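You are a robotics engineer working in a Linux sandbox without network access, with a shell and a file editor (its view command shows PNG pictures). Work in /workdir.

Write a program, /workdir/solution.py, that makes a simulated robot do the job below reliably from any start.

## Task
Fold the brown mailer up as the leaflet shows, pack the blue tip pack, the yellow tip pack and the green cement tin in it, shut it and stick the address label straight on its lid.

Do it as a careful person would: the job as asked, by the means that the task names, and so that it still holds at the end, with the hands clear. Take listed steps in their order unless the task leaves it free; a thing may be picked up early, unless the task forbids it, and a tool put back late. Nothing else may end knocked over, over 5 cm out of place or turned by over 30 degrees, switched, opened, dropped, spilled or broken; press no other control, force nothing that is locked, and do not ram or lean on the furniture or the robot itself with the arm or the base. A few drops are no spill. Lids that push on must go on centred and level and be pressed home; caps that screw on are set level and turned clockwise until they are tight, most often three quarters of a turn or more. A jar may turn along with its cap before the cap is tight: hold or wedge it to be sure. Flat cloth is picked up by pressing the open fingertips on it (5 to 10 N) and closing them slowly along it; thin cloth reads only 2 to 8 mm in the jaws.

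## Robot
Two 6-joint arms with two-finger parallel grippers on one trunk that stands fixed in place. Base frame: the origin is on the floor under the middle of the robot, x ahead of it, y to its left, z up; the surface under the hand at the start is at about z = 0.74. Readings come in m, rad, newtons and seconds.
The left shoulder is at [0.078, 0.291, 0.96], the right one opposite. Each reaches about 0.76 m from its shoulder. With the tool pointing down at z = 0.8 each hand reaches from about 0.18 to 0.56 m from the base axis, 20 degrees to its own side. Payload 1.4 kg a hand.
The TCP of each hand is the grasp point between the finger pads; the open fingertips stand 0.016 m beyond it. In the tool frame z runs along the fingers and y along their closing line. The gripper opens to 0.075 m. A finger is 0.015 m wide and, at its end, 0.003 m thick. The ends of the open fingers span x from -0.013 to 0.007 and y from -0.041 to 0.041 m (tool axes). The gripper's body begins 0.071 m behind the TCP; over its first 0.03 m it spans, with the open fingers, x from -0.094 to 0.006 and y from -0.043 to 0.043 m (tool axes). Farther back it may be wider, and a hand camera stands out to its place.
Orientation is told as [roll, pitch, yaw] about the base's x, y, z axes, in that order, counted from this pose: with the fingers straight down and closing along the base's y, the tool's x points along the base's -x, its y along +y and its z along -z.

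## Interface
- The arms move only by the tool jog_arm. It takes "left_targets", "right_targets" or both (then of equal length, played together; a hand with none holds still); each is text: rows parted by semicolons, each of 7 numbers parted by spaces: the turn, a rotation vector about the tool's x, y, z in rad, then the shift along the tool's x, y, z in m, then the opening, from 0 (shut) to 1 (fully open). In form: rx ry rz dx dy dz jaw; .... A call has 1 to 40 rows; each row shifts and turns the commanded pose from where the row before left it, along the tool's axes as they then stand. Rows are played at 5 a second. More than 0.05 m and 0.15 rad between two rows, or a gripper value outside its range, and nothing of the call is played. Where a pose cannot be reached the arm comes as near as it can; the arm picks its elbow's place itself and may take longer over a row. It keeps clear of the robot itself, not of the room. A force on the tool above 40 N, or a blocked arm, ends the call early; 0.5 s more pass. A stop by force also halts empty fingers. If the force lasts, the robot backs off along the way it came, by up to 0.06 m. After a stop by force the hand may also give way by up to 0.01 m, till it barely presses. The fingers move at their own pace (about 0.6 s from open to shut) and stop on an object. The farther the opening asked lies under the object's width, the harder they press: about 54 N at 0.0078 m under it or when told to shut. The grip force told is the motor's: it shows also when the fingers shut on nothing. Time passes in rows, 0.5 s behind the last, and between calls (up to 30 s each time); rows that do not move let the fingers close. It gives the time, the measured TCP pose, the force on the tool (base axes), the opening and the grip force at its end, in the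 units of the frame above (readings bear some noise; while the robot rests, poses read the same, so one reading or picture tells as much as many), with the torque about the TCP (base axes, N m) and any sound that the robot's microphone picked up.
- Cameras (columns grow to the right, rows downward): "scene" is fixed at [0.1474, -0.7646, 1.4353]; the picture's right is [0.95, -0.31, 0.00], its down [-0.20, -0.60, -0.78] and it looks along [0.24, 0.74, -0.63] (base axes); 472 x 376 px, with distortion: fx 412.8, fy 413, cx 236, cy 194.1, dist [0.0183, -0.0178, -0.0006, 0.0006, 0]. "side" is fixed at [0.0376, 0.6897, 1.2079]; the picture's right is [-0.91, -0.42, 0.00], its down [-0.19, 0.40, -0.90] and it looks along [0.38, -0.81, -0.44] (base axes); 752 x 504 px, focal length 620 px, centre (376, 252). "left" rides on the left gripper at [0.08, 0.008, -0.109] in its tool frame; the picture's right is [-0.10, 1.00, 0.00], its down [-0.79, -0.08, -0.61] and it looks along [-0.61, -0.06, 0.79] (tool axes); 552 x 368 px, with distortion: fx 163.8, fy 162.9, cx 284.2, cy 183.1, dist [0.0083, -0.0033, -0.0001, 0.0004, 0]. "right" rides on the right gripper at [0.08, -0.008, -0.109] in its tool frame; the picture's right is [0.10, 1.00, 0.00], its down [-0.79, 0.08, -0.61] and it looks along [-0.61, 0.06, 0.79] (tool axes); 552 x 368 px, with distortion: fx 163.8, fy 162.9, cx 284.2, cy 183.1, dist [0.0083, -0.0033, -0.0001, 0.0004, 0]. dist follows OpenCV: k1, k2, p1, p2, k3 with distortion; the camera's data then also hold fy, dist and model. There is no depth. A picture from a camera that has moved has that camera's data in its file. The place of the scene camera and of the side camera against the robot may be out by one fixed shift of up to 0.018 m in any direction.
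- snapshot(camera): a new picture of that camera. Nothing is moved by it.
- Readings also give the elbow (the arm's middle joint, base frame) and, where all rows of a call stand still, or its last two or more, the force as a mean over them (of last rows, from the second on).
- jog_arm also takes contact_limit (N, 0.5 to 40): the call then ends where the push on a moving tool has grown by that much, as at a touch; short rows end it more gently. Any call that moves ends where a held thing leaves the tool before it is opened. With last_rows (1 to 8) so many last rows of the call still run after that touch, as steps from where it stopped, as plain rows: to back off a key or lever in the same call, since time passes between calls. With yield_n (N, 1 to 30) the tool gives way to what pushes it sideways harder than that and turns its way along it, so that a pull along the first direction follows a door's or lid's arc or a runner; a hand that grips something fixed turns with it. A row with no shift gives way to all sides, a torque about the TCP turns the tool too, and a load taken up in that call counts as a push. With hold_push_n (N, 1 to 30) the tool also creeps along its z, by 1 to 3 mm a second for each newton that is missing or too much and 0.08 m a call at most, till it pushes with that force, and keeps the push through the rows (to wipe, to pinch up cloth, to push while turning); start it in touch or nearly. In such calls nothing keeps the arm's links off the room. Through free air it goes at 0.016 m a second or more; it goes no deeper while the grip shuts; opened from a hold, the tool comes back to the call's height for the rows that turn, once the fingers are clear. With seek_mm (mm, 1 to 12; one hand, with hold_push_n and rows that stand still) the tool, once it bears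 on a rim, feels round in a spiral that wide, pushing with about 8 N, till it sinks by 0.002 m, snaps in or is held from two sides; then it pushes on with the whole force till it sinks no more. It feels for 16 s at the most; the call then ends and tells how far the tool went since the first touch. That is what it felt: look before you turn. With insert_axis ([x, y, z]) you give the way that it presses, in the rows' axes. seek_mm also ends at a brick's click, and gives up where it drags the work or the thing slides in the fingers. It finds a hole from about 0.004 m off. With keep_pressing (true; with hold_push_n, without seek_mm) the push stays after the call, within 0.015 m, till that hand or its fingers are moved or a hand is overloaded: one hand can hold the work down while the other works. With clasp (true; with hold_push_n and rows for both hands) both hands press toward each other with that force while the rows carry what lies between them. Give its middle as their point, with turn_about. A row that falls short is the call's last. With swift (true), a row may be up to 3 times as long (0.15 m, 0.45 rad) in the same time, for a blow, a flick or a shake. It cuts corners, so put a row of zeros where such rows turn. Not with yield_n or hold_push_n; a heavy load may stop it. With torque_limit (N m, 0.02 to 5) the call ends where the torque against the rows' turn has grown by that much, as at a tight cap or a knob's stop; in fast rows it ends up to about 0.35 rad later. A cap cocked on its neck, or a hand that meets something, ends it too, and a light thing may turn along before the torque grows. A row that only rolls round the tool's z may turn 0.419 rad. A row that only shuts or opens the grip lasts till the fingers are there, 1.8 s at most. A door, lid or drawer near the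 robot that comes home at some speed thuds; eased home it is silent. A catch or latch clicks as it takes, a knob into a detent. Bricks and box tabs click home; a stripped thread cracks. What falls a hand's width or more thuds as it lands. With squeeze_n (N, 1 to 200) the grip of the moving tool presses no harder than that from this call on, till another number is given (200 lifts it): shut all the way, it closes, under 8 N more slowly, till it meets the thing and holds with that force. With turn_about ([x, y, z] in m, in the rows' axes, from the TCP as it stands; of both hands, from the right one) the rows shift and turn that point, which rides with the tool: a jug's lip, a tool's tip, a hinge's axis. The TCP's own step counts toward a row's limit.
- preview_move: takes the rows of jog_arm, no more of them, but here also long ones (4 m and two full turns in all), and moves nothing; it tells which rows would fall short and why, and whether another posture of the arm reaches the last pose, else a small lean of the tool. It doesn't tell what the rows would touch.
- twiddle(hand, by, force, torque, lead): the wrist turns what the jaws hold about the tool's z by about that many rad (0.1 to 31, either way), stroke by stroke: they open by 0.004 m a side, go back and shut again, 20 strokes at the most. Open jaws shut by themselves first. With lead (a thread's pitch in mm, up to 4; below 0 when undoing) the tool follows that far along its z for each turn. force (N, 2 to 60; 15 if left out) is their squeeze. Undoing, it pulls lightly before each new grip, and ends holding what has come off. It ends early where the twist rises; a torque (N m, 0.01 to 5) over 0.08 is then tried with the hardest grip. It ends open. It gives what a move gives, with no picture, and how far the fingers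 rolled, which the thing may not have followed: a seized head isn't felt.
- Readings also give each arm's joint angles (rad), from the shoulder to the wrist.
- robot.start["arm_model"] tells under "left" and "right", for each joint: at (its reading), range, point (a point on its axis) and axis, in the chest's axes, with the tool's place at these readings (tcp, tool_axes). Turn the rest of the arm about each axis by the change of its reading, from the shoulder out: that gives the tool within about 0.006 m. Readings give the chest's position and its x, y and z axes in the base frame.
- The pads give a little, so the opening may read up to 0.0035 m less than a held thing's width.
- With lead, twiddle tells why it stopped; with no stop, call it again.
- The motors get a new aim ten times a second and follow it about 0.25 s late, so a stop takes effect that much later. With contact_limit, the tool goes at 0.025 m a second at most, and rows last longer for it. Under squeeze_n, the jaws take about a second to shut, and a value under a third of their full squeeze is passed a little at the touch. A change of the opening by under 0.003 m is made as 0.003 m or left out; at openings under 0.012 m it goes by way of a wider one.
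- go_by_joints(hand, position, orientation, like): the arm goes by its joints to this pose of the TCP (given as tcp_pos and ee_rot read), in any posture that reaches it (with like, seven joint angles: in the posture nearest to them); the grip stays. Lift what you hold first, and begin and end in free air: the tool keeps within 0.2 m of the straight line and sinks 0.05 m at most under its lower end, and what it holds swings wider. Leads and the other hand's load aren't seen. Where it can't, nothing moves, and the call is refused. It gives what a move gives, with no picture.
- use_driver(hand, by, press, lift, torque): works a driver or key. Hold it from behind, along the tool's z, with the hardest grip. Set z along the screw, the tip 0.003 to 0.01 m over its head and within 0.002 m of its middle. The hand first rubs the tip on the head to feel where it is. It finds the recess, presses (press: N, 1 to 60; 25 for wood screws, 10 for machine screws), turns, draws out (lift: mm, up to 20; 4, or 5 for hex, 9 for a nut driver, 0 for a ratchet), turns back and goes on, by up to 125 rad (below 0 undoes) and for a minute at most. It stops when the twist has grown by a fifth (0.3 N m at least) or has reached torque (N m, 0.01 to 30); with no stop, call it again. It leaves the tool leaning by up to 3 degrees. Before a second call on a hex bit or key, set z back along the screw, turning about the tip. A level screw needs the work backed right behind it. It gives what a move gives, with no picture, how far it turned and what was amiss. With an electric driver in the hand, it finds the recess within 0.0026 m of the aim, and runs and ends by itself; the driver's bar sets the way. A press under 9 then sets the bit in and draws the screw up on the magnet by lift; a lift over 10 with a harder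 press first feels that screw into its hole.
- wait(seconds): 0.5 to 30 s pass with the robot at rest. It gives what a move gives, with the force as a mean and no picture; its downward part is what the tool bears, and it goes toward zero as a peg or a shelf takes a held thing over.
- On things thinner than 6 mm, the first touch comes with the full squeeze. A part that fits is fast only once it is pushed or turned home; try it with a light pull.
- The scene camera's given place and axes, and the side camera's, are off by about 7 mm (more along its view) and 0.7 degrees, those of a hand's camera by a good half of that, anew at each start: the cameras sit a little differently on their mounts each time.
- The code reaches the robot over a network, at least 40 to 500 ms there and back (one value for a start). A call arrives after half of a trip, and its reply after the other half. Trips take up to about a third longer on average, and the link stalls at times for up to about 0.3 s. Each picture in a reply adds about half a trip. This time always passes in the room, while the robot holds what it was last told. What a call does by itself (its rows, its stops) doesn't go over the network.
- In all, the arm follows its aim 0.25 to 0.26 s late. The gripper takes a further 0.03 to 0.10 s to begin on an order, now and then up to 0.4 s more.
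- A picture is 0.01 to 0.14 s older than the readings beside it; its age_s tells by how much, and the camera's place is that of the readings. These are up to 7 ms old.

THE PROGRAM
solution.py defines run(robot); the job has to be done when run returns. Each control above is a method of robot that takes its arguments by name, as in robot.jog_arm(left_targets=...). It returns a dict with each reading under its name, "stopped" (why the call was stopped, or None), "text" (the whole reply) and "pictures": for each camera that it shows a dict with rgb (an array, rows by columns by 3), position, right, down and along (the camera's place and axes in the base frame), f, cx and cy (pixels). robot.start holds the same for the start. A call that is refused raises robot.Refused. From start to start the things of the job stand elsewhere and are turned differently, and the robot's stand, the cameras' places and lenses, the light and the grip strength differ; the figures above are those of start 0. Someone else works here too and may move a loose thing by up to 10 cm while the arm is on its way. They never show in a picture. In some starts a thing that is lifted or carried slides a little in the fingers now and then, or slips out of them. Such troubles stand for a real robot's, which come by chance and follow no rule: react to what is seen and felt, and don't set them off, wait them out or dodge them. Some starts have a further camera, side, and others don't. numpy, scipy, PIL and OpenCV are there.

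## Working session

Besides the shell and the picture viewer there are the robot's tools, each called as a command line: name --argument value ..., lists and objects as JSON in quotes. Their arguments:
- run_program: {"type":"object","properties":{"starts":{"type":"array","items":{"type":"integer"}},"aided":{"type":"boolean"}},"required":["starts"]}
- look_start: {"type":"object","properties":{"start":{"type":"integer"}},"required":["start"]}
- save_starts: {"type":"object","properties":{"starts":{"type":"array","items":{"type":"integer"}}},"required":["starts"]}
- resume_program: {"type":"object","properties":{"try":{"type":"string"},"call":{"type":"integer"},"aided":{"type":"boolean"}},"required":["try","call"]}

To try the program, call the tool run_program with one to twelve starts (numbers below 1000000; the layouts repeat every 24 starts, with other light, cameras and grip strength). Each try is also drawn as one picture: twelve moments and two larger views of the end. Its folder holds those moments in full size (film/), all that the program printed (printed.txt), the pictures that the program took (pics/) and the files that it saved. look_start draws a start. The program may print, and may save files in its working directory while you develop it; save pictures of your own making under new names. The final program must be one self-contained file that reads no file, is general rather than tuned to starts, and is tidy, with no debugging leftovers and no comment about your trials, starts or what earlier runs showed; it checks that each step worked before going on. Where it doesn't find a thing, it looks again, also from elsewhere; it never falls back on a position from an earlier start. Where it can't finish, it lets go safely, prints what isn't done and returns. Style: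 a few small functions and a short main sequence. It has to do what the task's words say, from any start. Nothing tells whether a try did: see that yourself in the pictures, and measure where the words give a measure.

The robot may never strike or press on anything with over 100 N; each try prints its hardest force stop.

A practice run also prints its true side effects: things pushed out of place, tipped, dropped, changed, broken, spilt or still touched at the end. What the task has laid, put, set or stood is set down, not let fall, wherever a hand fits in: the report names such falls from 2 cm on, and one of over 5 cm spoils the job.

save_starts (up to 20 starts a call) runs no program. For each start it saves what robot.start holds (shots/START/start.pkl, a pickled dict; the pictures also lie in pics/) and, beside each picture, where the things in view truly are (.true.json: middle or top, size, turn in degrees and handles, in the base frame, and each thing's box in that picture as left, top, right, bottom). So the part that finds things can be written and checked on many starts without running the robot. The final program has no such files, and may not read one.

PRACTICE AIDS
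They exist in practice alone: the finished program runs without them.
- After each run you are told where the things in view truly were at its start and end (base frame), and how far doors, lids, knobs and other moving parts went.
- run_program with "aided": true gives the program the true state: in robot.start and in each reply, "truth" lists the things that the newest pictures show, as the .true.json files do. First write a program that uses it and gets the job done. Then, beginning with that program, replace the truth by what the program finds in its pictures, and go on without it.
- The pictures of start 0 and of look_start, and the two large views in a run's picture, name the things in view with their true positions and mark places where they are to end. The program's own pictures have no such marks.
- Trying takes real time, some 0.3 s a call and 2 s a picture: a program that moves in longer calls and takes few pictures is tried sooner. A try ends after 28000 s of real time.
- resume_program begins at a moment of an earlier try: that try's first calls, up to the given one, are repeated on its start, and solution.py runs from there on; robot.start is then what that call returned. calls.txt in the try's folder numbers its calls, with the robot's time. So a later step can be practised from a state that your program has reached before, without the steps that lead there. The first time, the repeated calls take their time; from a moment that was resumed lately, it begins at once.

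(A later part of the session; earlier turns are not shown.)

```bash
cd /workdir && cat src/a_math.py src/b_arm.py src/c_box.py
```

```text
import re
from collections import namedtuple
from contextlib import suppress
from copy import deepcopy
from functools import partial
from itertools import product, starmap

import cv2
import numpy as np
from scipy.linalg import block_diag
from scipy.spatial.transform import Rotation

U, V, Z = np.eye(3)
HANDS = ('left', 'right')
rad, deg, norm = np.radians, np.degrees, np.linalg.norm


def unit(v):
    v = np.asarray(v, float)
    return v / np.maximum(np.linalg.norm(v, axis=-1, keepdims=True), 1e-12)


def dot(a, b):
    return (a * b).sum(-1)


def apply(R, v):
    return np.einsum('...ij,...j->...i', R, v)


def exp(v):
    return Rotation.from_rotvec(v).as_matrix()


def log(R):
    return Rotation.from_matrix(R).as_rotvec()


def turn(axis, degrees):
    return exp(unit(axis) * rad(degrees))


def steps(start, end, size):
    return np.linspace(start, end, int(abs(end - start) / size) + 2)


def axes(z, x):
    """Tool axes with the fingers along z and the camera side as near to x as can be."""
    z = unit(z)
    x = unit(x - z * dot(z, np.asarray(x))[..., None])
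    return np.stack([x, np.cross(z, x), z], -1)


# ---------------------------------------------------------------- the arms

JOINTS = [0, 1, 3, 4, 5, 6]
GAIN = np.array([80, 80, 80, 10, 10, 10.])
LAG = np.array([.148, .148, .148, .162, .162, .162])
FRICTION = np.array([2.5, 4.5, 4, 3, 2.5, 4]) * 1e-3
SAG = rad([.05, .05, .02, .29, .6, 0])
SHOULDER, UPPER, FORE, CRANK, DROP = .02, .264, .2523, .2404, .074
WRIST = np.array([-.044, 0, -.1663])
TIP = np.array([0, 0, .016])
OPEN = .075


def balls_along(a, b, r, n):
    return [(*p, r) for p in np.linspace(a, b, n)]


def hand_balls():
    """Spheres that fill the shut hand, in tool axes, and the way each one goes as the jaws open."""
    finger = [(-.003, .0015, .013, .003), (.003, .0015, .013, .003), (.002, .002, .005, .004), (-.008, .002, .005, .004)]
    finger += balls_along((.001, .003, -.005), (-.018, .003, -.005), .005, 3)
    finger += balls_along((-.001, .005, -.018), (-.029, .005, -.018), .007, 3)
    finger += balls_along((-.005, .009, -.036), (-.048, .009, -.038), .011, 4)
    finger += balls_along((-.009, .015, -.058), (-.08, .015, -.058), .015, 4)
    body = [b for y in (-.03, 0, .03) for b in balls_along((-.012, y, -.078), (-.076, y, -.078), .018, 3)]
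    body += balls_along((-.044, 0, -.105), (-.044, 0, -.166), .031, 3)
    body += balls_along((0, 0, -.125), (.055, 0, -.125), .01, 4) + [(.085, 0, -.117, .02)]
    balls = np.vstack([finger, np.array(finger) * [1, -1, 1, 1], body])
    return balls, np.repeat([.5, -.5, 0], [len(finger), len(finger), len(body)])


HAND, SPREAD = hand_balls()
LINKS = [.032, .032, .032, .028, .028, .05, .068, .066, .056, .049, .046, .042, .045, .045, .045, .045]


class Arm:
    """Closed-form kinematics. error holds six joint offsets, then the mount's shift and turn."""

    def __init__(self, model, chest, error):
        self.side = np.sign(model['point'][0][1])
        self.foot = np.array([*model['point'][0][:2], model['point'][1][2]]) + chest
        self.low, self.high = np.array(model['range'])[JOINTS].T
        self.error, self.load = error, np.zeros((0, 4))

    def chain(self, q):
        """TCP, tool axes, joint points and joint axes of the nominal arm."""
        q = np.moveaxis(np.asarray(q), -1, 0)[..., None]
        out = U * np.cos(q[0]) - V * self.side * np.sin(q[0])
        across = np.cross(Z, out)
        way = lambda angle: out * np.sin(angle) + Z * np.cos(angle)
        pitch = q[1] + q[2] + q[3]
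        shoulder = self.foot + SHOULDER * out
        elbow = shoulder + UPPER * way(q[1])
        knuckle = elbow + FORE * way(q[1] + q[2] - CRANK)
        wrist = knuckle + DROP * way(pitch)
        swing = way(pitch - np.pi / 2)
        z = way(pitch) * np.sin(q[4]) - across * self.side * np.cos(q[4])
        x = -swing * np.cos(q[5]) + np.cross(z, swing) * self.side * np.sin(q[5])
        R = np.stack([x, np.cross(z, x), z], -1)
        points = np.stack([self.foot + 0 * out, shoulder, elbow, knuckle, wrist, wrist], -2)
        spins = np.stack([0 * out - Z * self.side, across, across, across, swing * self.side, -z * self.side], -2)
        return wrist - R @ WRIST, R, points, spins

    def joints(self, tcp, R):
        """Nominal joint angles for a pose; out of reach, the elbow's angle is below its range."""
        wrist = tcp + R @ WRIST - self.foot
        out = unit(wrist * [1, 1, 0])
        z = R[..., 2]
        pitch = np.arctan2(-dot(z, out), -z[..., 2]) + np.pi
        r = dot(wrist, out) - SHOULDER - DROP * np.sin(pitch)
        h = wrist[..., 2] - DROP * np.cos(pitch)
        c = (r * r + h * h - UPPER ** 2 - FORE ** 2) / (2 * UPPER * FORE)
        bend = np.arccos(np.clip(c, -1, 1))
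        q1 = np.arctan2(r, h) - np.arctan2(FORE * np.sin(bend), UPPER + FORE * np.cos(bend))
        swing = -out * np.cos(pitch)[..., None] + Z * np.sin(pitch)[..., None]
        return np.stack([-self.side * np.arctan2(out[..., 1], out[..., 0]), q1,
                         bend + CRANK - np.maximum(c - 1, 0), pitch - q1 - bend - CRANK,
                         np.arccos(np.clip(-self.side * dot(z, np.cross(Z, out)), -1, 1)),
                         np.arctan2(self.side * dot(R[..., 0], np.cross(z, swing)), -dot(R[..., 0], swing))], -1)

    def slack(self, q):
        """How far the joints are from their ends and from a stretched elbow."""
        return np.minimum(np.minimum(q - self.low, self.high - q).min(-1), q[..., 2] - CRANK - .15)

    def effort(self, q, force, point=TIP):
        """Joint torques that put a force on the work at a point of the tool."""
        tcp, R, points, spins = self.chain(q)
        return dot(np.cross(spins, (tcp + apply(R, point))[..., None, :] - points), np.asarray(force)[..., None, :])

    def sag(self, q, effort=0):
        """How far the links stand from their readings, by offsets and under load."""
        tcp, R, points, spins = self.chain(q)
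        middles = np.stack([points[..., 1:3, :].mean(-2), points[..., 2:4, :].mean(-2), points[..., 4, :],
                            tcp + R @ [-.03, 0, -.09]], -2)
        borne = np.array([[12, 10, 8, 8], [12, 10, 8, 8], [0, 10, 8, 8], [0, 0, 8, 8], [0, 0, 0, 8], [0, 0, 0, 8]])
        load = dot(np.cross(borne @ middles - borne.sum(1)[:, None] * points, -Z), spins) - effort
        return self.error[:6] + SAG * load + np.tanh(load / .1) * [0, 0, 0, .0024, 0, 0]

    def true(self, q, effort=0):
        """The chain as it truly stands at these readings."""
        tcp, R, points, spins = self.chain(q + self.sag(q, effort))
        B = exp(self.error[9:12])
        place = lambda p: (p - self.foot) @ B.T + self.foot + self.error[6:9]
        return place(tcp), B @ R, place(points), spins @ B.T

    def readings(self, tcp, R, force=np.zeros(3), point=TIP):
        """Readings at which the tool truly has this pose, and the torques for the force."""
        B = exp(self.error[9:12])
        q = self.joints((tcp - self.foot - self.error[6:9]) @ B + self.foot, B.T @ R)
        effort = self.effort(q, force, point)
        return q - self.sag(q, effort), effort

    def balls(self, q, jaw):
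        """Spheres that fill hand and arm: centres and radii."""
        tcp, R, points, spins = self.true(q)
        hand = HAND[:, :3] + SPREAD[:, None] * V * np.asarray(jaw)[..., None, None]
        shoulder, elbow, knuckle, wrist = (points[..., k, :] for k in (1, 2, 3, 4))
        swing, down = spins[..., 4, :] * self.side, unit(wrist - knuckle)
        crook = elbow + np.cross(unit(knuckle - elbow), .045 * spins[..., 2, :]) - .018 * self.side * spins[..., 2, :]
        arm = [wrist - .072 * swing, wrist - .035 * swing, wrist + .035 * swing, wrist + .07 * swing + .022 * down,
               wrist + .07 * swing - .015 * down, knuckle + .015 * down]
        arm += [crook + (knuckle - crook) * k for k in np.linspace(.12, .84, 6)]
        arm += [shoulder + (elbow - shoulder) * k for k in np.linspace(.25, 1, 4)]
        hand, load = (tcp[..., None, :] + p @ np.swapaxes(R, -1, -2) for p in (hand, self.load[:, :3]))
        return np.concatenate([hand, np.stack(arm, -2), load], -2), np.r_[HAND[:, 3], LINKS, self.load[:, 3]]


def bearable(effort):
    """The share of these joint torques that can be asked for before an arm counts as blocked."""
    return 1 / np.maximum(abs(effort / GAIN / LAG).max(-1), 1)


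def gap_between(a, b):
    """Least distance between two sets of spheres."""
    d = dot(a[0], a[0])[..., :, None] + dot(b[0], b[0])[..., None, :] - 2 * a[0] @ np.swapaxes(b[0], -1, -2)
    return (np.sqrt(np.maximum(d, 0)) - a[1][:, None] - b[1]).min((-1, -2))
# ---------------------------------------------------------------- the mailer

TABLE, CARD, LID = .74, .003, .076
ITEMS = BLUE, YELLOW, TIN = 'blue tip pack', 'yellow tip pack', 'green cement tin'
LABEL = 'address label'
SIZES = {BLUE: (.085, .05, .018), YELLOW: (.085, .05, .018), TIN: (.056, .056, .017), LABEL: (.076, .114, 0)}
FEEDER = .12, .118, .075
SIDES = {'left': -1, 'right': 1}


def mirrored(half):
    return half + [(-u, v) for u, v in half[::-1]]


def blank():
    """Every panel of the flat blank: parent, a point of its crease, the way it points, and its outline."""
    ear = [(.095, .062), (.1478, .062), (.1478, .1118), (.1238, .1254), (.095, .1284)]
    wing = [(.087, .1305), (.095, .1305), (.1211, .145), (.137, .1598), (.1515, .1786), (.1515, .2104), (.087, .2333)]
    panels = {
        'base': (None, (0, .0563), -V, mirrored([(.0982, -.0563), (.0982, .0563)])),
        'front': ('base', (0, -.0563), -V, mirrored([(.095, -.1297), (.095, -.0563)])),
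        'back': (None, (0, .0563), V, mirrored([(.095, .0563), (.095, .1298)])),
        'lid': ('back', (0, .1298), V, mirrored([(.087, .1298), (.087, .2388)])),
        'tuck': ('lid', (0, .2388), V, mirrored([(.083, .2388), (.0828, .2885), (.0784, .2978), (.0684, .3065)]))}
    for side, s in SIDES.items():
        for name, parent, hinge, outline in [
                ('front ear', 'front', (.095, -.095), [(u, -v) for u, v in ear[::-1]]),
                ('back ear', 'back', (.095, .095), ear), ('wing', 'lid', (.087, .185), wing),
                ('outer', 'base', (.0982, 0), [(.0982, -.0582), (.1712, -.0582), (.1712, .0582), (.0982, .0582)]),
                ('top', side + ' outer', (.1712, 0), [(.1712, -.056), (.178, -.0541), (.178, .0541), (.1712, .056)]),
                ('inner', side + ' top', (.178, 0), [(.178, -.0541), (.25, -.051), (.25, .051), (.178, .0541)])]:
            panels[f'{side} {name}'] = (parent, (s * hinge[0], hinge[1]), s * U, [(s * u, v) for u, v in outline[::s]])
    return {name: Panel(*spec) for name, spec in panels.items()}


class Panel:
    def __init__(self, parent, hinge, way, outline):
        self.parent, self.way, self.axis = parent, way, np.cross(way, Z)
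        self.hinge = np.array([*hinge, CARD / 2])
        self.outline = np.c_[outline, np.full(len(outline), CARD / 2)]
        self.normals = unit(np.cross(np.roll(self.outline, -1, 0) - self.outline, Z))
        self.length = dot(self.outline - self.hinge, way).max()

    def beside(self, points):
        """How far points of the panel's plane lie outside its outline."""
        return (points @ self.normals.T - dot(self.outline, self.normals)).max(-1)

    def reach(self):
        """From the crease straight on to the edge of the blank."""
        return self.length + sum(p.reach() for p in PANELS.values() if PANELS.get(p.parent) is self and p.way @ self.way > .9)


PANELS = blank()


def fold(angles):
    """Turn and shift that carry each panel from the flat blank to its place, for crease angles in degrees."""
    frames = {}
    for name, panel in PANELS.items():
        R, t = frames.get(panel.parent, (np.eye(3), np.zeros(3)))
        T = turn(panel.axis, angles.get(name, 0))
        frames[name] = R @ T, t + R @ (panel.hinge - T @ panel.hinge)
    return frames


def crease(name, angles, angle=None):
    """A point and the axis of a panel's crease, the way the panel points, and its inner face's normal."""
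    panel = PANELS[name]
    R, t = fold(angles if angle is None else {**angles, name: angle})[name]
    return R @ panel.hinge + t, R @ panel.axis, R @ panel.way, R @ Z


class Block(namedtuple('Block', 'centre yaw size')):
    """An upright box, or a tin if it is as wide as it is long."""

    def gaps(self, points):
        """How far points are outside it."""
        local, half = abs((points - self.centre) @ turn(Z, self.yaw)), np.array(self.size) / 2
        if half[0] == half[1]:
            local[..., 0], local[..., 1] = norm(local[..., :2], axis=-1), 0
        return norm(np.maximum(local - half, 0), axis=-1) + np.minimum((local - half).max(-1), 0)

    def corners(self):
        ring = [turn(Z, a) @ U for a in range(0, 360, 20)] if self.size[0] == self.size[1] else [U + V, V - U, -U - V, U - V]
        return np.array([p + z * Z for p in ring for z in (-1, 1)]) * self.size / 2 @ turn(Z, self.yaw).T + self.centre

    def moved(self, x, y, yaw):
        return self._replace(centre=np.array([x, y, self.centre[2]]), yaw=yaw)


def feeder_under(label):
    return Block(label.centre + turn(Z, label.yaw) @ V * .026 - Z * FEEDER[2] / 2, label.yaw, FEEDER)


def card_gaps(centres, radii, angles):
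    """Distance of spheres, given in the mailer's frame, from each panel that stands off the table."""
    gaps = {}
    for name, (R, t) in fold(angles).items():
        panel, p = PANELS[name], (centres - t) @ R
        if (panel.outline @ R[2] + t[2]).max() > 3 * CARD:
            gaps[name] = np.hypot(np.maximum(panel.beside(p), 0), p[..., 2] - CARD / 2) - radii - CARD / 2
    return gaps
```

```bash
cd /workdir && cat src/e_move.py src/e_watch.py
```

```text
# ---------------------------------------------------------------- moving

NONE = np.zeros(3)
DOWN = np.diag([-1., 1, -1])
HEEL, TOE, PALM = TIP + .006 * U, TIP - .006 * U, np.array([.006, 0, -.057])
OTHER = {'left': 'right', 'right': 'left'}
FINGERS = np.flatnonzero(HAND[:, 2] > -.045)
TIPS = np.flatnonzero(HAND[:, 2] > -.01)
Option = namedtuple('Option', 'index grade cost true told margins')


class Failed(Exception):
    """A step did not work out."""


class Aim:
    """Where a point of a hand is to be in the mailer's frame, and the force it is to exert there.
    With finger -1 or 1, the point rides on that finger."""

    def __init__(self, p, R, jaw=0., force=NONE, point=TIP, finger=0):
        self.p, self.R, self.jaw, self.force = np.array(p, float), R, jaw, np.array(force, float)
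        self.point, self.finger = point, finger

    @property
    def spot(self):
        return self.point + V * self.finger * self.jaw / 2

    @property
    def tcp(self):
        return self.p - self.R @ self.spot

    def but(self, **changes):
        return Aim(**{**vars(self), **changes})

    def by(self, shift, **changes):
        return self.but(p=self.p + shift, **changes)

    def on(self, point, finger=0):
        """The same pose, told by another point of the hand."""
        same = self.but(point=point, finger=finger)
        return same.by(self.tcp - same.tcp)

    def moved(self, R, t):
        return self.but(p=R @ self.p + t, R=R @ self.R, force=R @ self.force)

    def turned(self, point, axis, degrees):
        R = turn(axis, degrees)
        return self.moved(R, point - R @ point)

    def toward(self, end, step, push):
        """Aims on the straight way to another one, at most a step and a change of force apart."""
        start = self.on(end.point, end.finger)
        spin = log(start.R.T @ end.R)
        n = int(max(norm(end.p - start.p) / step, norm(spin) / .1, norm(end.force - start.force) / push,
                    abs(end.jaw - start.jaw) / .02) - 1e-6) + 1
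        return [Aim(start.p + (end.p - start.p) * k, start.R @ exp(spin * k), start.jaw + (end.jaw - start.jaw) * k,
                    start.force + (end.force - start.force) * k, end.point, end.finger) for k in np.arange(1, n + 1) / n]


def stepped(start, way):
    """The poses from a start along a way, each within one row of the one before."""
    poses = [start]
    for p, R, jaw in way:
        p0, R0, _ = poses[-1]
        spin = log(R0.T @ R)
        n = int(max(norm(p - p0) / .048, norm(spin) / .145)) + 1
        poses += [(p0 + (p - p0) * k, R0 @ exp(spin * k), jaw) for k in np.arange(1, n + 1) / n]
    return poses


def row(before, after):
    (p0, R0, _), (p, R, jaw) = before, after
    return ' '.join(f'{x:.6f}' for x in (*log(R0.T @ R), *(p - p0) @ R0, min(jaw / OPEN, 1)))


def graded(margins, ample):
    """A score for margins: the worst one counts most, and none counts beyond what is ample."""
    share = np.minimum(margins / ample, 1)
    return share.min(-1) + .1 * share.mean(-1)


class Mover:
    """Drives the soft arms. It needs arms, pose (the mailer's frame), angles and blocks."""
    AMPLE = np.array([.2, .01, .01, .01, .02])

    def __init__(self, robot):
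        self.robot, self.last, self.clicks = robot, robot.start, 0
        self.command, self.goal, self.wanted, self.loads = {}, {}, {}, {}

    def joints(self, hand):
        return np.array(self.last[hand + '_joint angles'])[JOINTS]

    def measured(self, hand):
        """The tool's pose as it is read, and the opening last asked for."""
        R = Rotation.from_euler('xyz', self.last[hand + '_ee_rot']).as_matrix() @ DOWN
        return np.array(self.last[hand + '_tcp_pos']), R, self.goal[hand].jaw if hand in self.goal else OPEN

    def resume(self):
        """Takes the commands up from where the hands are."""
        for hand in HANDS:
            self.command[hand], self.wanted[hand] = self.measured(hand), self.joints(hand)
            self.goal[hand] = Aim(*self.arms[hand].true(self.joints(hand))[:2], self.command[hand][2], point=NONE)

    def aim(self, hand):
        """The hand's last aim."""
        R, t = self.pose
        return self.goal[hand].moved(R.T, -R.T @ t)

    def felt(self, hand):
        """The last aim as it came true: where the hand has got to and what force it exerts."""
        arm, goal, q = self.arms[hand], self.goal[hand], self.joints(hand)
        give = arm.effort(np.tile(q, (3, 1)), np.eye(3), goal.spot).T / (GAIN * FRICTION)[:, None]
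        force = goal.force + np.linalg.lstsq(give, (self.wanted[hand] - q) / FRICTION, rcond=None)[0]
        tcp, R = arm.true(q, arm.effort(q, force, goal.spot))[:2]
        return goal.but(p=tcp + R @ goal.spot, R=R, force=force).moved(self.pose[0].T, -self.pose[0].T @ self.pose[1])

    def solve(self, hand, aims):
        """Readings and joint torques for aims."""
        R, t = self.pose
        tcp, axes_, force, spot = (np.array([getattr(a, k) for a in aims]) for k in ('tcp', 'R', 'force', 'spot'))
        q, effort = self.arms[hand].readings(tcp @ R.T + t, R @ axes_, force @ R.T, spot)
        return q, effort * bearable(effort)[:, None]

    def holding(self, hand):
        return self.goal[hand].force[2] < -12

    def width(self, hand):
        return self.last[hand + '_width']

    def move(self, step=.02, push=6, squeeze=None, brace=False, **ways):
        """Takes one hand or both along straight lines through their aims.
        With brace, the hand that holds the mailer down pushes back as hard as the other one pushes."""
        paths, plans = {}, {}
        for hand, way in ways.items():
            paths[hand] = aims = [self.aim(hand)]
            for end in way if isinstance(way, list) else [way]:
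                aims += aims[-1].toward(end, step, push)
            if brace and self.holding(OTHER[hand]):
                hold = self.aim(OTHER[hand])
                paths[OTHER[hand]] = [hold.but(force=[*-.8 * a.force[:2], hold.force[2]]) for a in aims]
        for hand, aims in paths.items():
            q, effort = self.solve(hand, aims)
            if self.arms[hand].slack(q[1:]).min() < -.25:
                raise Failed(f'the {hand} hand cannot reach')
            rub, commands = np.zeros(6), []
            for change, command in zip(np.diff(q, axis=0), (q + effort / GAIN)[1:]):
                rub = np.where(abs(change) > 5e-4 if hand in ways else False, np.sign(change) * FRICTION, rub)
                commands.append(command + rub)
            plans[hand] = commands, [a.jaw for a in aims[1:]], q[-1], aims[-1]
        self.play(plans, **{'squeeze_n': squeeze} if squeeze else {})

    def shove(self, hand, force):
        """Raises a hand's push for a moment beyond what its arm may keep up."""
        aim = self.aim(hand)
        R, t = self.pose
        q, lasting = (x[0] for x in self.solve(hand, [aim]))
        peak = self.arms[hand].effort(q, R @ unit(aim.force) * force, aim.spot)
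        commands = [q + effort / GAIN for effort in (peak, peak, lasting)]
        self.play({hand: (commands, [aim.jaw] * 3, q, aim)})

    def play(self, plans, **limits):
        """Sends joint commands as poses of the tool."""
        ways = {}
        for hand, (commands, jaws, self.wanted[hand], end) in plans.items():
            arm, self.goal[hand] = self.arms[hand], end.moved(*self.pose)
            commands = np.clip(commands, np.maximum(arm.low + .005, [-9, -9, CRANK + .05, -9, -9, -9]), arm.high - .005)
            ways[hand] = list(zip(*arm.chain(commands)[:2], jaws))
        while ways:
            ways = self.send(ways, limits)

    def send(self, ways, limits):
        """Makes one call, and gives what is left of the ways. Card that slides out of the jaws only interrupts them."""
        ways = {hand: stepped(self.command[hand], way) for hand, way in ways.items()}
        count = max(map(len, ways.values()))
        ways = {hand: (way + way[-1:] * count)[:count] for hand, way in ways.items()}
        self.last = self.robot.jog_arm(**{hand + '_targets': ';'.join(map(row, way, way[1:41])) for hand, way in ways.items()}, **limits)
        self.clicks += self.last['text'].count('click')
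        trouble = self.last['stopped'] or ('out of reach' if 'out of reach' in self.last['text'] else '')
        slipped = re.search(r'row (\d+).*left the tool', trouble)
        if slipped and not self.loads:
            rest = {hand: ways[hand][int(slipped[1]):] if hand in ways else [self.command[hand]] for hand in HANDS}
            self.command = {hand: self.measured(hand) for hand in HANDS}
            return rest
        if trouble:
            self.resume()
            raise Failed(f'a move was cut short: {trouble}')
        self.command.update({hand: way[:41][-1] for hand, way in ways.items()})
        return {hand: way[41:] for hand, way in ways.items() if count > 41}

    def follow(self, hand, at, marks, limit=10):
        """Tracks the aims at(mark) of a fold, and learns on the way how hard the card resists."""
        ahead = lambda m: unit(at(m + .5).p - at(m - .5).p)
        along, across = 0, NONE
        for before, mark in zip(marks, marks[1:]):
            self.move(**{hand: [at(m).but(force=at(m).force + along * ahead(m) + across) for m in ((before + mark) / 2, mark)]},
                      brace=True)
            extra = self.felt(hand).force - at(mark).force
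            self.trace('step', hand, mark)
            if norm(extra) > limit:
                raise Failed('the card is jammed')
            along = extra @ ahead(mark)
            across = .5 * (extra - along * ahead(mark))

    # ---- finding room for the hands

    def margins(self, hand, q, jaws, states, touch=()):
        """For readings [..., step, joint]: the margins to joint ends, table, stand, card and other things."""
        R, t = self.pose
        centres, radii = self.arms[hand].balls(q, jaws)
        local, n = (centres - t) @ R, len(HAND)
        card = np.full(q.shape[:-1], 1.)
        for k, state in enumerate(states):
            step = k if len(states) > 1 else slice(None)
            for name, gaps in card_gaps(local[..., step, :, :], radii, {**self.angles, **state}).items():
                card[..., step] = np.minimum(card[..., step], np.delete(gaps, FINGERS if name in touch else [], -1).min(-1))
        things = np.min([(block.gaps(centres) - radii).min(-1) for name, block in self.blocks().items() if name not in touch], 0)
        return np.stack([self.arms[hand].slack(q), np.delete(centres[..., 2] - radii, TIPS, -1).min(-1) - TABLE,
                         (np.maximum(centres[..., :n, 0] - .17, centres[..., :n, 2] - .85) - radii[:n]).min(-1),
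                         card, things], -1)

    def rank(self, hand, options, states, touch=(), keep=12):
        """The best of some options, each a cost and a list of aims: score, aims, true and commanded spheres."""
        arm, (costs, ways) = self.arms[hand], zip(*options)
        q, effort = (x.reshape(len(ways), -1, 6) for x in self.solve(hand, [a for way in ways for a in way]))
        able = np.flatnonzero(np.minimum(arm.slack(q), arm.slack(q + effort / GAIN) + .1).min(1) > 0)
        if not len(able):
            raise Failed(f'the {hand} hand cannot reach')
        jaws = np.array([[a.jaw for a in way] for way in ways])
        steps = np.arange(max(len(states), q.shape[1])) % q.shape[1]
        margins = self.margins(hand, q[able][:, steps], jaws[able][:, steps], states, touch).min(1)
        grades, costs = graded(margins, self.AMPLE), np.array(costs)[able]
        return [Option(k, grades[i], costs[i], arm.balls(q[k], jaws[k]), arm.balls((q + effort / GAIN)[k], OPEN), margins[i])
                for i in np.argsort(costs - grades)[:keep] for k in [able[i]]]

    def pair(self, first, second):
        """The indices of the two ranked options, one for each hand, that go best together."""
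        def score(a, b, gap=1.):
            return min(a.grade, b.grade, 1.1 * (gap - .015) / .025) + .1 * (a.grade + b.grade) - a.cost - b.cost
        best = -np.inf, None, None
        for a, b in sorted(product(first, second), key=lambda both: -score(*both))[:8000]:
            if score(a, b) <= best[0]:
                break
            gap = gap_between(a.told, b.told).min()
            if score(a, b, gap) > best[0]:
                best = max(best, (score(a, b, min(gap, gap_between(a.true, b.true).min())), a, b), key=lambda found: found[0])
        a, b = best[1:]
        self.trace('pair', a, b)
        return a.index, b.index

    def travel(self, hand, aim):
        """Takes a hand through free air to an aim, by the joints and around what is in the way. It leans if it cannot reach."""
        arm, other, (R, t) = self.arms[hand], OTHER[hand], self.pose
        across = np.cross(aim.p + (t - arm.foot) @ R, Z)
        aims = [aim.turned(aim.p, across, lean).but(force=NONE) for lean in range(0, 25, 3)]
        ends = self.solve(hand, aims)[0]
        choice = np.minimum(arm.slack(ends), -.02).argmax()
        start, end, aim = self.wanted[hand], ends[choice], aims[choice]
        if arm.slack(end) < -.15:
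            raise Failed(f'the {hand} hand cannot reach')
        blocked = [self.arms[other].balls(q, OPEN) for q in (self.joints(other), self.arms[other].joints(*self.command[other][:2]))]
        random, share = np.random.default_rng(0), np.linspace(0, 1, 7)[:, None]
        for count, spread in (1, 0), (40, .3), (150, .6):
            vias = start + (end - start) * np.array([[.3], [.7]]) + spread * np.array([.6, .7, .7, 1, 1, 1]) * (
                random.normal(size=(count, 1, 6)) + .4 * random.normal(size=(count, 2, 6)))
            nodes = np.concatenate([np.tile(start, (count, 1, 1)), vias, np.tile(end, (count, 1, 1))], 1)
            q = (nodes[:, :-1, None] + np.diff(nodes, axis=1)[:, :, None] * share).reshape(count, -1, 6)
            balls = arm.balls(q, OPEN)
            gap = np.minimum(*(gap_between(balls, b) for b in blocked)) - .01
            low = (balls[0][..., 2] - balls[1]).min(-1) - TABLE
            margins = np.dstack([self.margins(hand, q, aim.jaw, [{}]), gap, low])
            ample = np.array([.1, .03, .02, .03, .04, .03, .035])
            tips = balls[0][..., :1, :]
            need = np.minimum(*(margins[0, k] + .1 * norm(tips - tips[0, k], axis=-1) for k in (0, -1)))
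            need = np.minimum(need, ample * [0, 1, 1, 1, 1, 1, 1])
            lack = np.maximum((need - margins) / np.maximum(need, ample / 3), .1).max(1)
            best = (lack.max(1) + .03 * abs(np.diff(nodes, axis=1)).max(2).sum(1)).argmin()
            if lack[best].max() < .2:
                break
        self.trace('travel', hand, count, lack[best], margins[best])
        commands = [q for a, b in zip(nodes[best], nodes[best, 1:]) for q in np.linspace(a, b, int(abs(b - a).max() / .11) + 2)[1:]]
        self.play({hand: (commands, [aim.jaw] * len(commands), end, aim)})


# ---------------------------------------------------------------- keeping track

SLOTS = {'left': slice(0, 18), 'right': slice(18, 36), 'scene': slice(36, 42), 'side': slice(42, 48)}
POSE, BENDS = slice(48, 51), slice(51, 67)
ARM_DOUBT = np.r_[rad([.35, .35, .4, 2.5, 1.3, 1.2]), .01, .003, .003, rad([.1, .3, .1]), [.004] * 3, rad([.3] * 3)]
ARM_BIAS = np.eye(18)[10] * rad(-.85)
CAMERA_DOUBT = np.r_[[.015] * 3, rad([.8] * 3)]


def placed(x, y, yaw):
    return turn(Z, yaw), np.array([x, y, TABLE])


class Watcher(Mover):
    """Keeps one estimate, with its covariance, of the errors of arms and cameras and of the mailer's place and creases."""

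    def __init__(self, robot):
        super().__init__(robot)
        self.state, self.things, self.locked, self.depth = np.zeros(BENDS.stop), {}, {}, .69
        self.arms = {hand: Arm(robot.start['arm_model'][hand], np.array(robot.start['chest position']), self.state[SLOTS[hand]])
                     for hand in HANDS}
        self.fixed = [name for name in ('scene', 'side') if name in robot.start['pictures']]
        self.forget()
        self.resume()

    def forget(self):
        """Sets the estimate back to a flat blank somewhere in front of the robot."""
        self.angles = dict.fromkeys(CREASES, 0.)
        self.state[:] = np.r_[ARM_BIAS, ARM_BIAS, np.zeros(12), .4, 0, -90, np.zeros(len(CREASES))]
        self.cov = np.diag(np.r_[ARM_DOUBT, ARM_DOUBT, CAMERA_DOUBT, CAMERA_DOUBT, .02, .02, 4, np.ones(len(CREASES))] ** 2)

    @property
    def pose(self):
        return placed(*self.state[POSE])

    def blocks(self):
        """What the hands must keep off: the things found, and all that stands behind the work and beyond the feeder."""
        if LABEL not in self.things:
            return {'unknown': Block(np.array([.6, 0, TABLE]), 0, (.9, 2, .17))}
        label = self.things[LABEL]
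        return {**self.things, 'feeder': feeder_under(label), 'leaflet': Block(np.array([self.depth + .2, -.4, TABLE]), 0, (.4, 1.3, .7)),
                'tools': Block(np.array([.6, label.centre[1] - .55, TABLE]), 0, (.9, .8, .18))}

    def view(self, name):
        """A new picture of a camera."""
        picture, rider = self.robot.snapshot(camera=name)['pictures'][name], ()
        if name in HANDS:
            force, spot = self.pose[0] @ self.felt(name).force, self.goal[name].spot
            rider = self.arms[name], self.joints(name), self.arms[name].effort(self.joints(name), force, spot) * self.goal[name].force.any()
        view = View(name, picture, self.state[SLOTS[name]], *rider)
        view.mask(*map(np.concatenate, zip(*(self.arms[h].balls(self.joints(h), self.width(h)) for h in HANDS))))
        return view

    def rows(self, view, solid):
        """The rim points of a view, and how they move across the rim with the state and with the camera's jitter."""
        panels, points, out = view.rim(solid)
        pixels, normals, pulls = view.across(points, out)
        by_state, by_jitter = np.zeros((len(points), len(self.state))), -np.c_[pulls, np.cross(points - view.position, pulls)]
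        by_state[:, SLOTS[view.name]] = by_jitter @ view.errors
        by_state[:, POSE] = np.c_[pulls[:, :2], rad(np.cross(points - self.pose[1], pulls)[:, 2])]
        by_state[:, BENDS] = solid.leverage(panels, points, pulls)
        return pixels, normals, norm(pulls, axis=1), by_state, by_jitter

    def refine(self, views, reaches=(2, 1, .5, .2, 0)):
        """Draws the estimate to the card's edges in the pictures. Gives the share of the edges that it has met."""
        self.state[BENDS] = [self.angles[name] for name in CREASES]
        prior, n = self.state.copy(), len(self.state)
        information = block_diag(np.linalg.inv(self.cov), *(np.diag(view.wobble ** -2) for view in views))
        for view in views:
            view.errors = view.sensitivity()
        for reach in reaches:
            solid, parts = Solid(self.pose, self.angles), []
            for k, view in enumerate(views):
                pixels, normals, zoom, by_state, by_jitter = self.rows(view, solid)
                if len(pixels):
                    noise = np.hypot(.35, .0005 * zoom)
                    window = np.clip(reach * np.sqrt(dot(by_state @ self.cov, by_state)), 1.5 + 2 * noise, 30)
                    parts.append((np.c_[by_state, np.kron(np.eye(len(views))[k], by_jitter)], view.card_edges(pixels, normals, window),
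                                  np.minimum(zoom / 1000, 1) / 3 / np.maximum(noise, window / 8) ** 2, np.maximum(noise, window / 4), noise))
            if not parts:
                return 0
            J, gaps, weights, scales, noise = map(np.concatenate, zip(*parts))
            met = np.isfinite(gaps)
            step, known, left = robust_fit(J[met], gaps[met], weights[met], scales[met], information,
                                           np.r_[prior - self.state, -np.ravel([view.jitter for view in views])])
            self.state += step[:n]
            self.angles.update(zip(CREASES, self.state[BENDS]))
            for view, change in zip(views, step[n:].reshape(-1, 6)):
                view.jitter += change
                view.locate()
        self.cov = np.linalg.inv(known)[:n, :n]
        self.trace('count', len(gaps))
        return (abs(left) < 2.5 * noise[met]).sum() / max(len(gaps), 30)

    def unsettle(self, shift, spin, **bends):
        """Forgets the creases' old doubts, and allows for a slide of the mailer."""
        self.cov[BENDS], self.cov[:, BENDS] = 0, 0
        self.angles.update(self.locked)
        bends.update(dict.fromkeys(self.locked, .3))
        self.cov[BENDS, BENDS] = np.diag([bends.get(name, np.clip(abs(self.angles[name]) / 4, .7, 2.5)) ** 2 for name in CREASES])
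        self.cov[POSE, POSE] += np.diag([shift, shift, spin]) ** 2

    def overlap(self, views, place=None, **angles):
        solid = Solid(self.pose if place is None else placed(*place), {**self.angles, **angles})
        return sum(view.overlap(solid) for view in views)

    def sight_fingers(self, views):
        """Places a hand's camera against its own open fingers, as these pictures show them."""
        view = views[0]
        tcp, T = view.arm.true(view.q)[:2]
        H = np.zeros((3, len(self.state)))
        H[:, SLOTS[view.name]][:, 12:] = -np.c_[np.eye(3), np.cross(np.eye(3), (tcp - view.position) @ T).T]
        gain = self.cov @ H.T @ np.linalg.inv(H @ self.cov @ H.T + np.eye(3) * .0006 ** 2)
        self.state += gain @ np.median([view.finger_shift() for view in views], 0)
        self.cov -= gain @ H @ self.cov
        for view in views:
            view.locate()

    def scan(self, views, spans):
        """Sets each of some creases to the angle within its span that suits the pictures best."""
        for name, span in spans.items():
            marks, expected = steps(*span, 5), self.angles[name]
            scores = [self.overlap(views, **{name: a}) - 2 * np.sqrt(abs(a - expected)) for a in (expected, *marks)]
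            self.angles[name] = (expected, *marks)[np.argmax(scores)]

    def search(self, views, spins=(-20, 0, 20)):
        """Finds the mailer anew, around the place where it was thought to be."""
        seeds = self.state[POSE] + list(product((-.07, 0, .07), (-.07, 0, .07), spins))
        seeds = sorted(seeds, key=partial(self.overlap, views))[-3:]
        place = max((climb(partial(self.overlap, views), seed, [.03, .03, 10], 4) for seed in seeds), key=lambda found: found[1])[0]
        self.state[POSE] = place
        self.unsettle(.006, 2)

    def look(self, *names, spans=None):
        """Brings the estimate up to date with new pictures. Gives how far the mailer was from its expected place."""
        views, before = [self.view(name) for name in names], self.state[POSE].copy()
        self.scan(views, spans or {})
        self.unsettle(.004, 1.5, **dict.fromkeys(spans or {}, 5))
        kept = self.state.copy(), self.cov.copy(), dict(self.angles)
        met = self.refine(views)
        if met < .5:
            views += [self.view(name) for name in self.fixed if name not in names]
            self.state[:], self.cov, self.angles = deepcopy(kept)
            self.search(views)
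            self.scan(views, spans or {})
            met = self.refine(views)
        if met < .7:
            self.state[:POSE.start], self.cov = kept[0][:POSE.start], kept[1]
        self.trace('look', views, met)
        return norm((self.state[POSE] - before) * [1, 1, rad(.2)])

    def spot(self, name, views):
        """A thing's rough place, from the pictures laid out on a level plane through it; None if it does not show."""
        thing, cell = Block(Z * (TABLE + (FEEDER[2] if name == LABEL else SIZES[name][2] * .7)), 0, (*SIZES[name][:2], 1)), .003
        xs, ys = np.arange(.1, .9, cell), np.arange(*(-.65, -.05) if name == LABEL else (-.25, .6), cell)
        ground = xs[:, None, None] * U + ys[:, None] * V + thing.centre
        layers = np.array([sample(view.strength(name), view.project(ground)) for view in views])
        seen = np.isfinite(layers).sum(0)
        plan = np.nansum(layers, 0) / np.maximum(seen, 1)
        plan = np.where(seen > 0, plan, np.median(plan[seen > 0]) if seen.any() else 0).astype(np.float32)
        patch = np.arange(-35, 36)[:, None, None] * cell * U + np.arange(-35, 36)[:, None] * cell * V + thing.centre
        found = []
        for yaw in range(-140, -39, 5) if name == LABEL else [0] if name == TIN else range(0, 180, 10):
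            gap = thing._replace(yaw=yaw).gaps(patch)
            rim, rest = abs(gap + .002) < .005, ((gap > .012) & (gap < .022)) | ((gap < -.014) & (name != TIN))
            if name == LABEL:
                rim, rest = gap < 0, (gap > .003) & (feeder_under(thing._replace(yaw=yaw)).gaps(patch - Z * .03) < 0)
            scores = cv2.filter2D(plan, -1, (rim / rim.sum() - rest / rest.sum()).astype(np.float32))
            i, j = np.unravel_index(scores.argmax(), scores.shape)
            found.append((scores[i, j], xs[i], ys[j], yaw))
        score, *place = max(found)
        self.trace('spot', name, score)
        return place if score > (.35 if name == LABEL else .15) else None

    def find(self, name, views, near=None):
        """Finds a thing in the pictures; a view from near by has the last word on its place."""
        place = self.spot(name, views)
        if place is None:
            raise Failed(f'the {name} is not to be seen')
        thing = Block(Z * (TABLE + (FEEDER[2] if name == LABEL else SIZES[name][2] / 2)), 0, SIZES[name])
        for width, chosen in (.005, views), (.0025, views), (.0015, [near] if near else views):
            place = matched(name, chosen, lambda p: thing.moved(*p).corners(), place, [1, 1, 1000 * (name != TIN)], width)[0]
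        self.things[name] = thing.moved(*place)
        self.trace('found', name)
```

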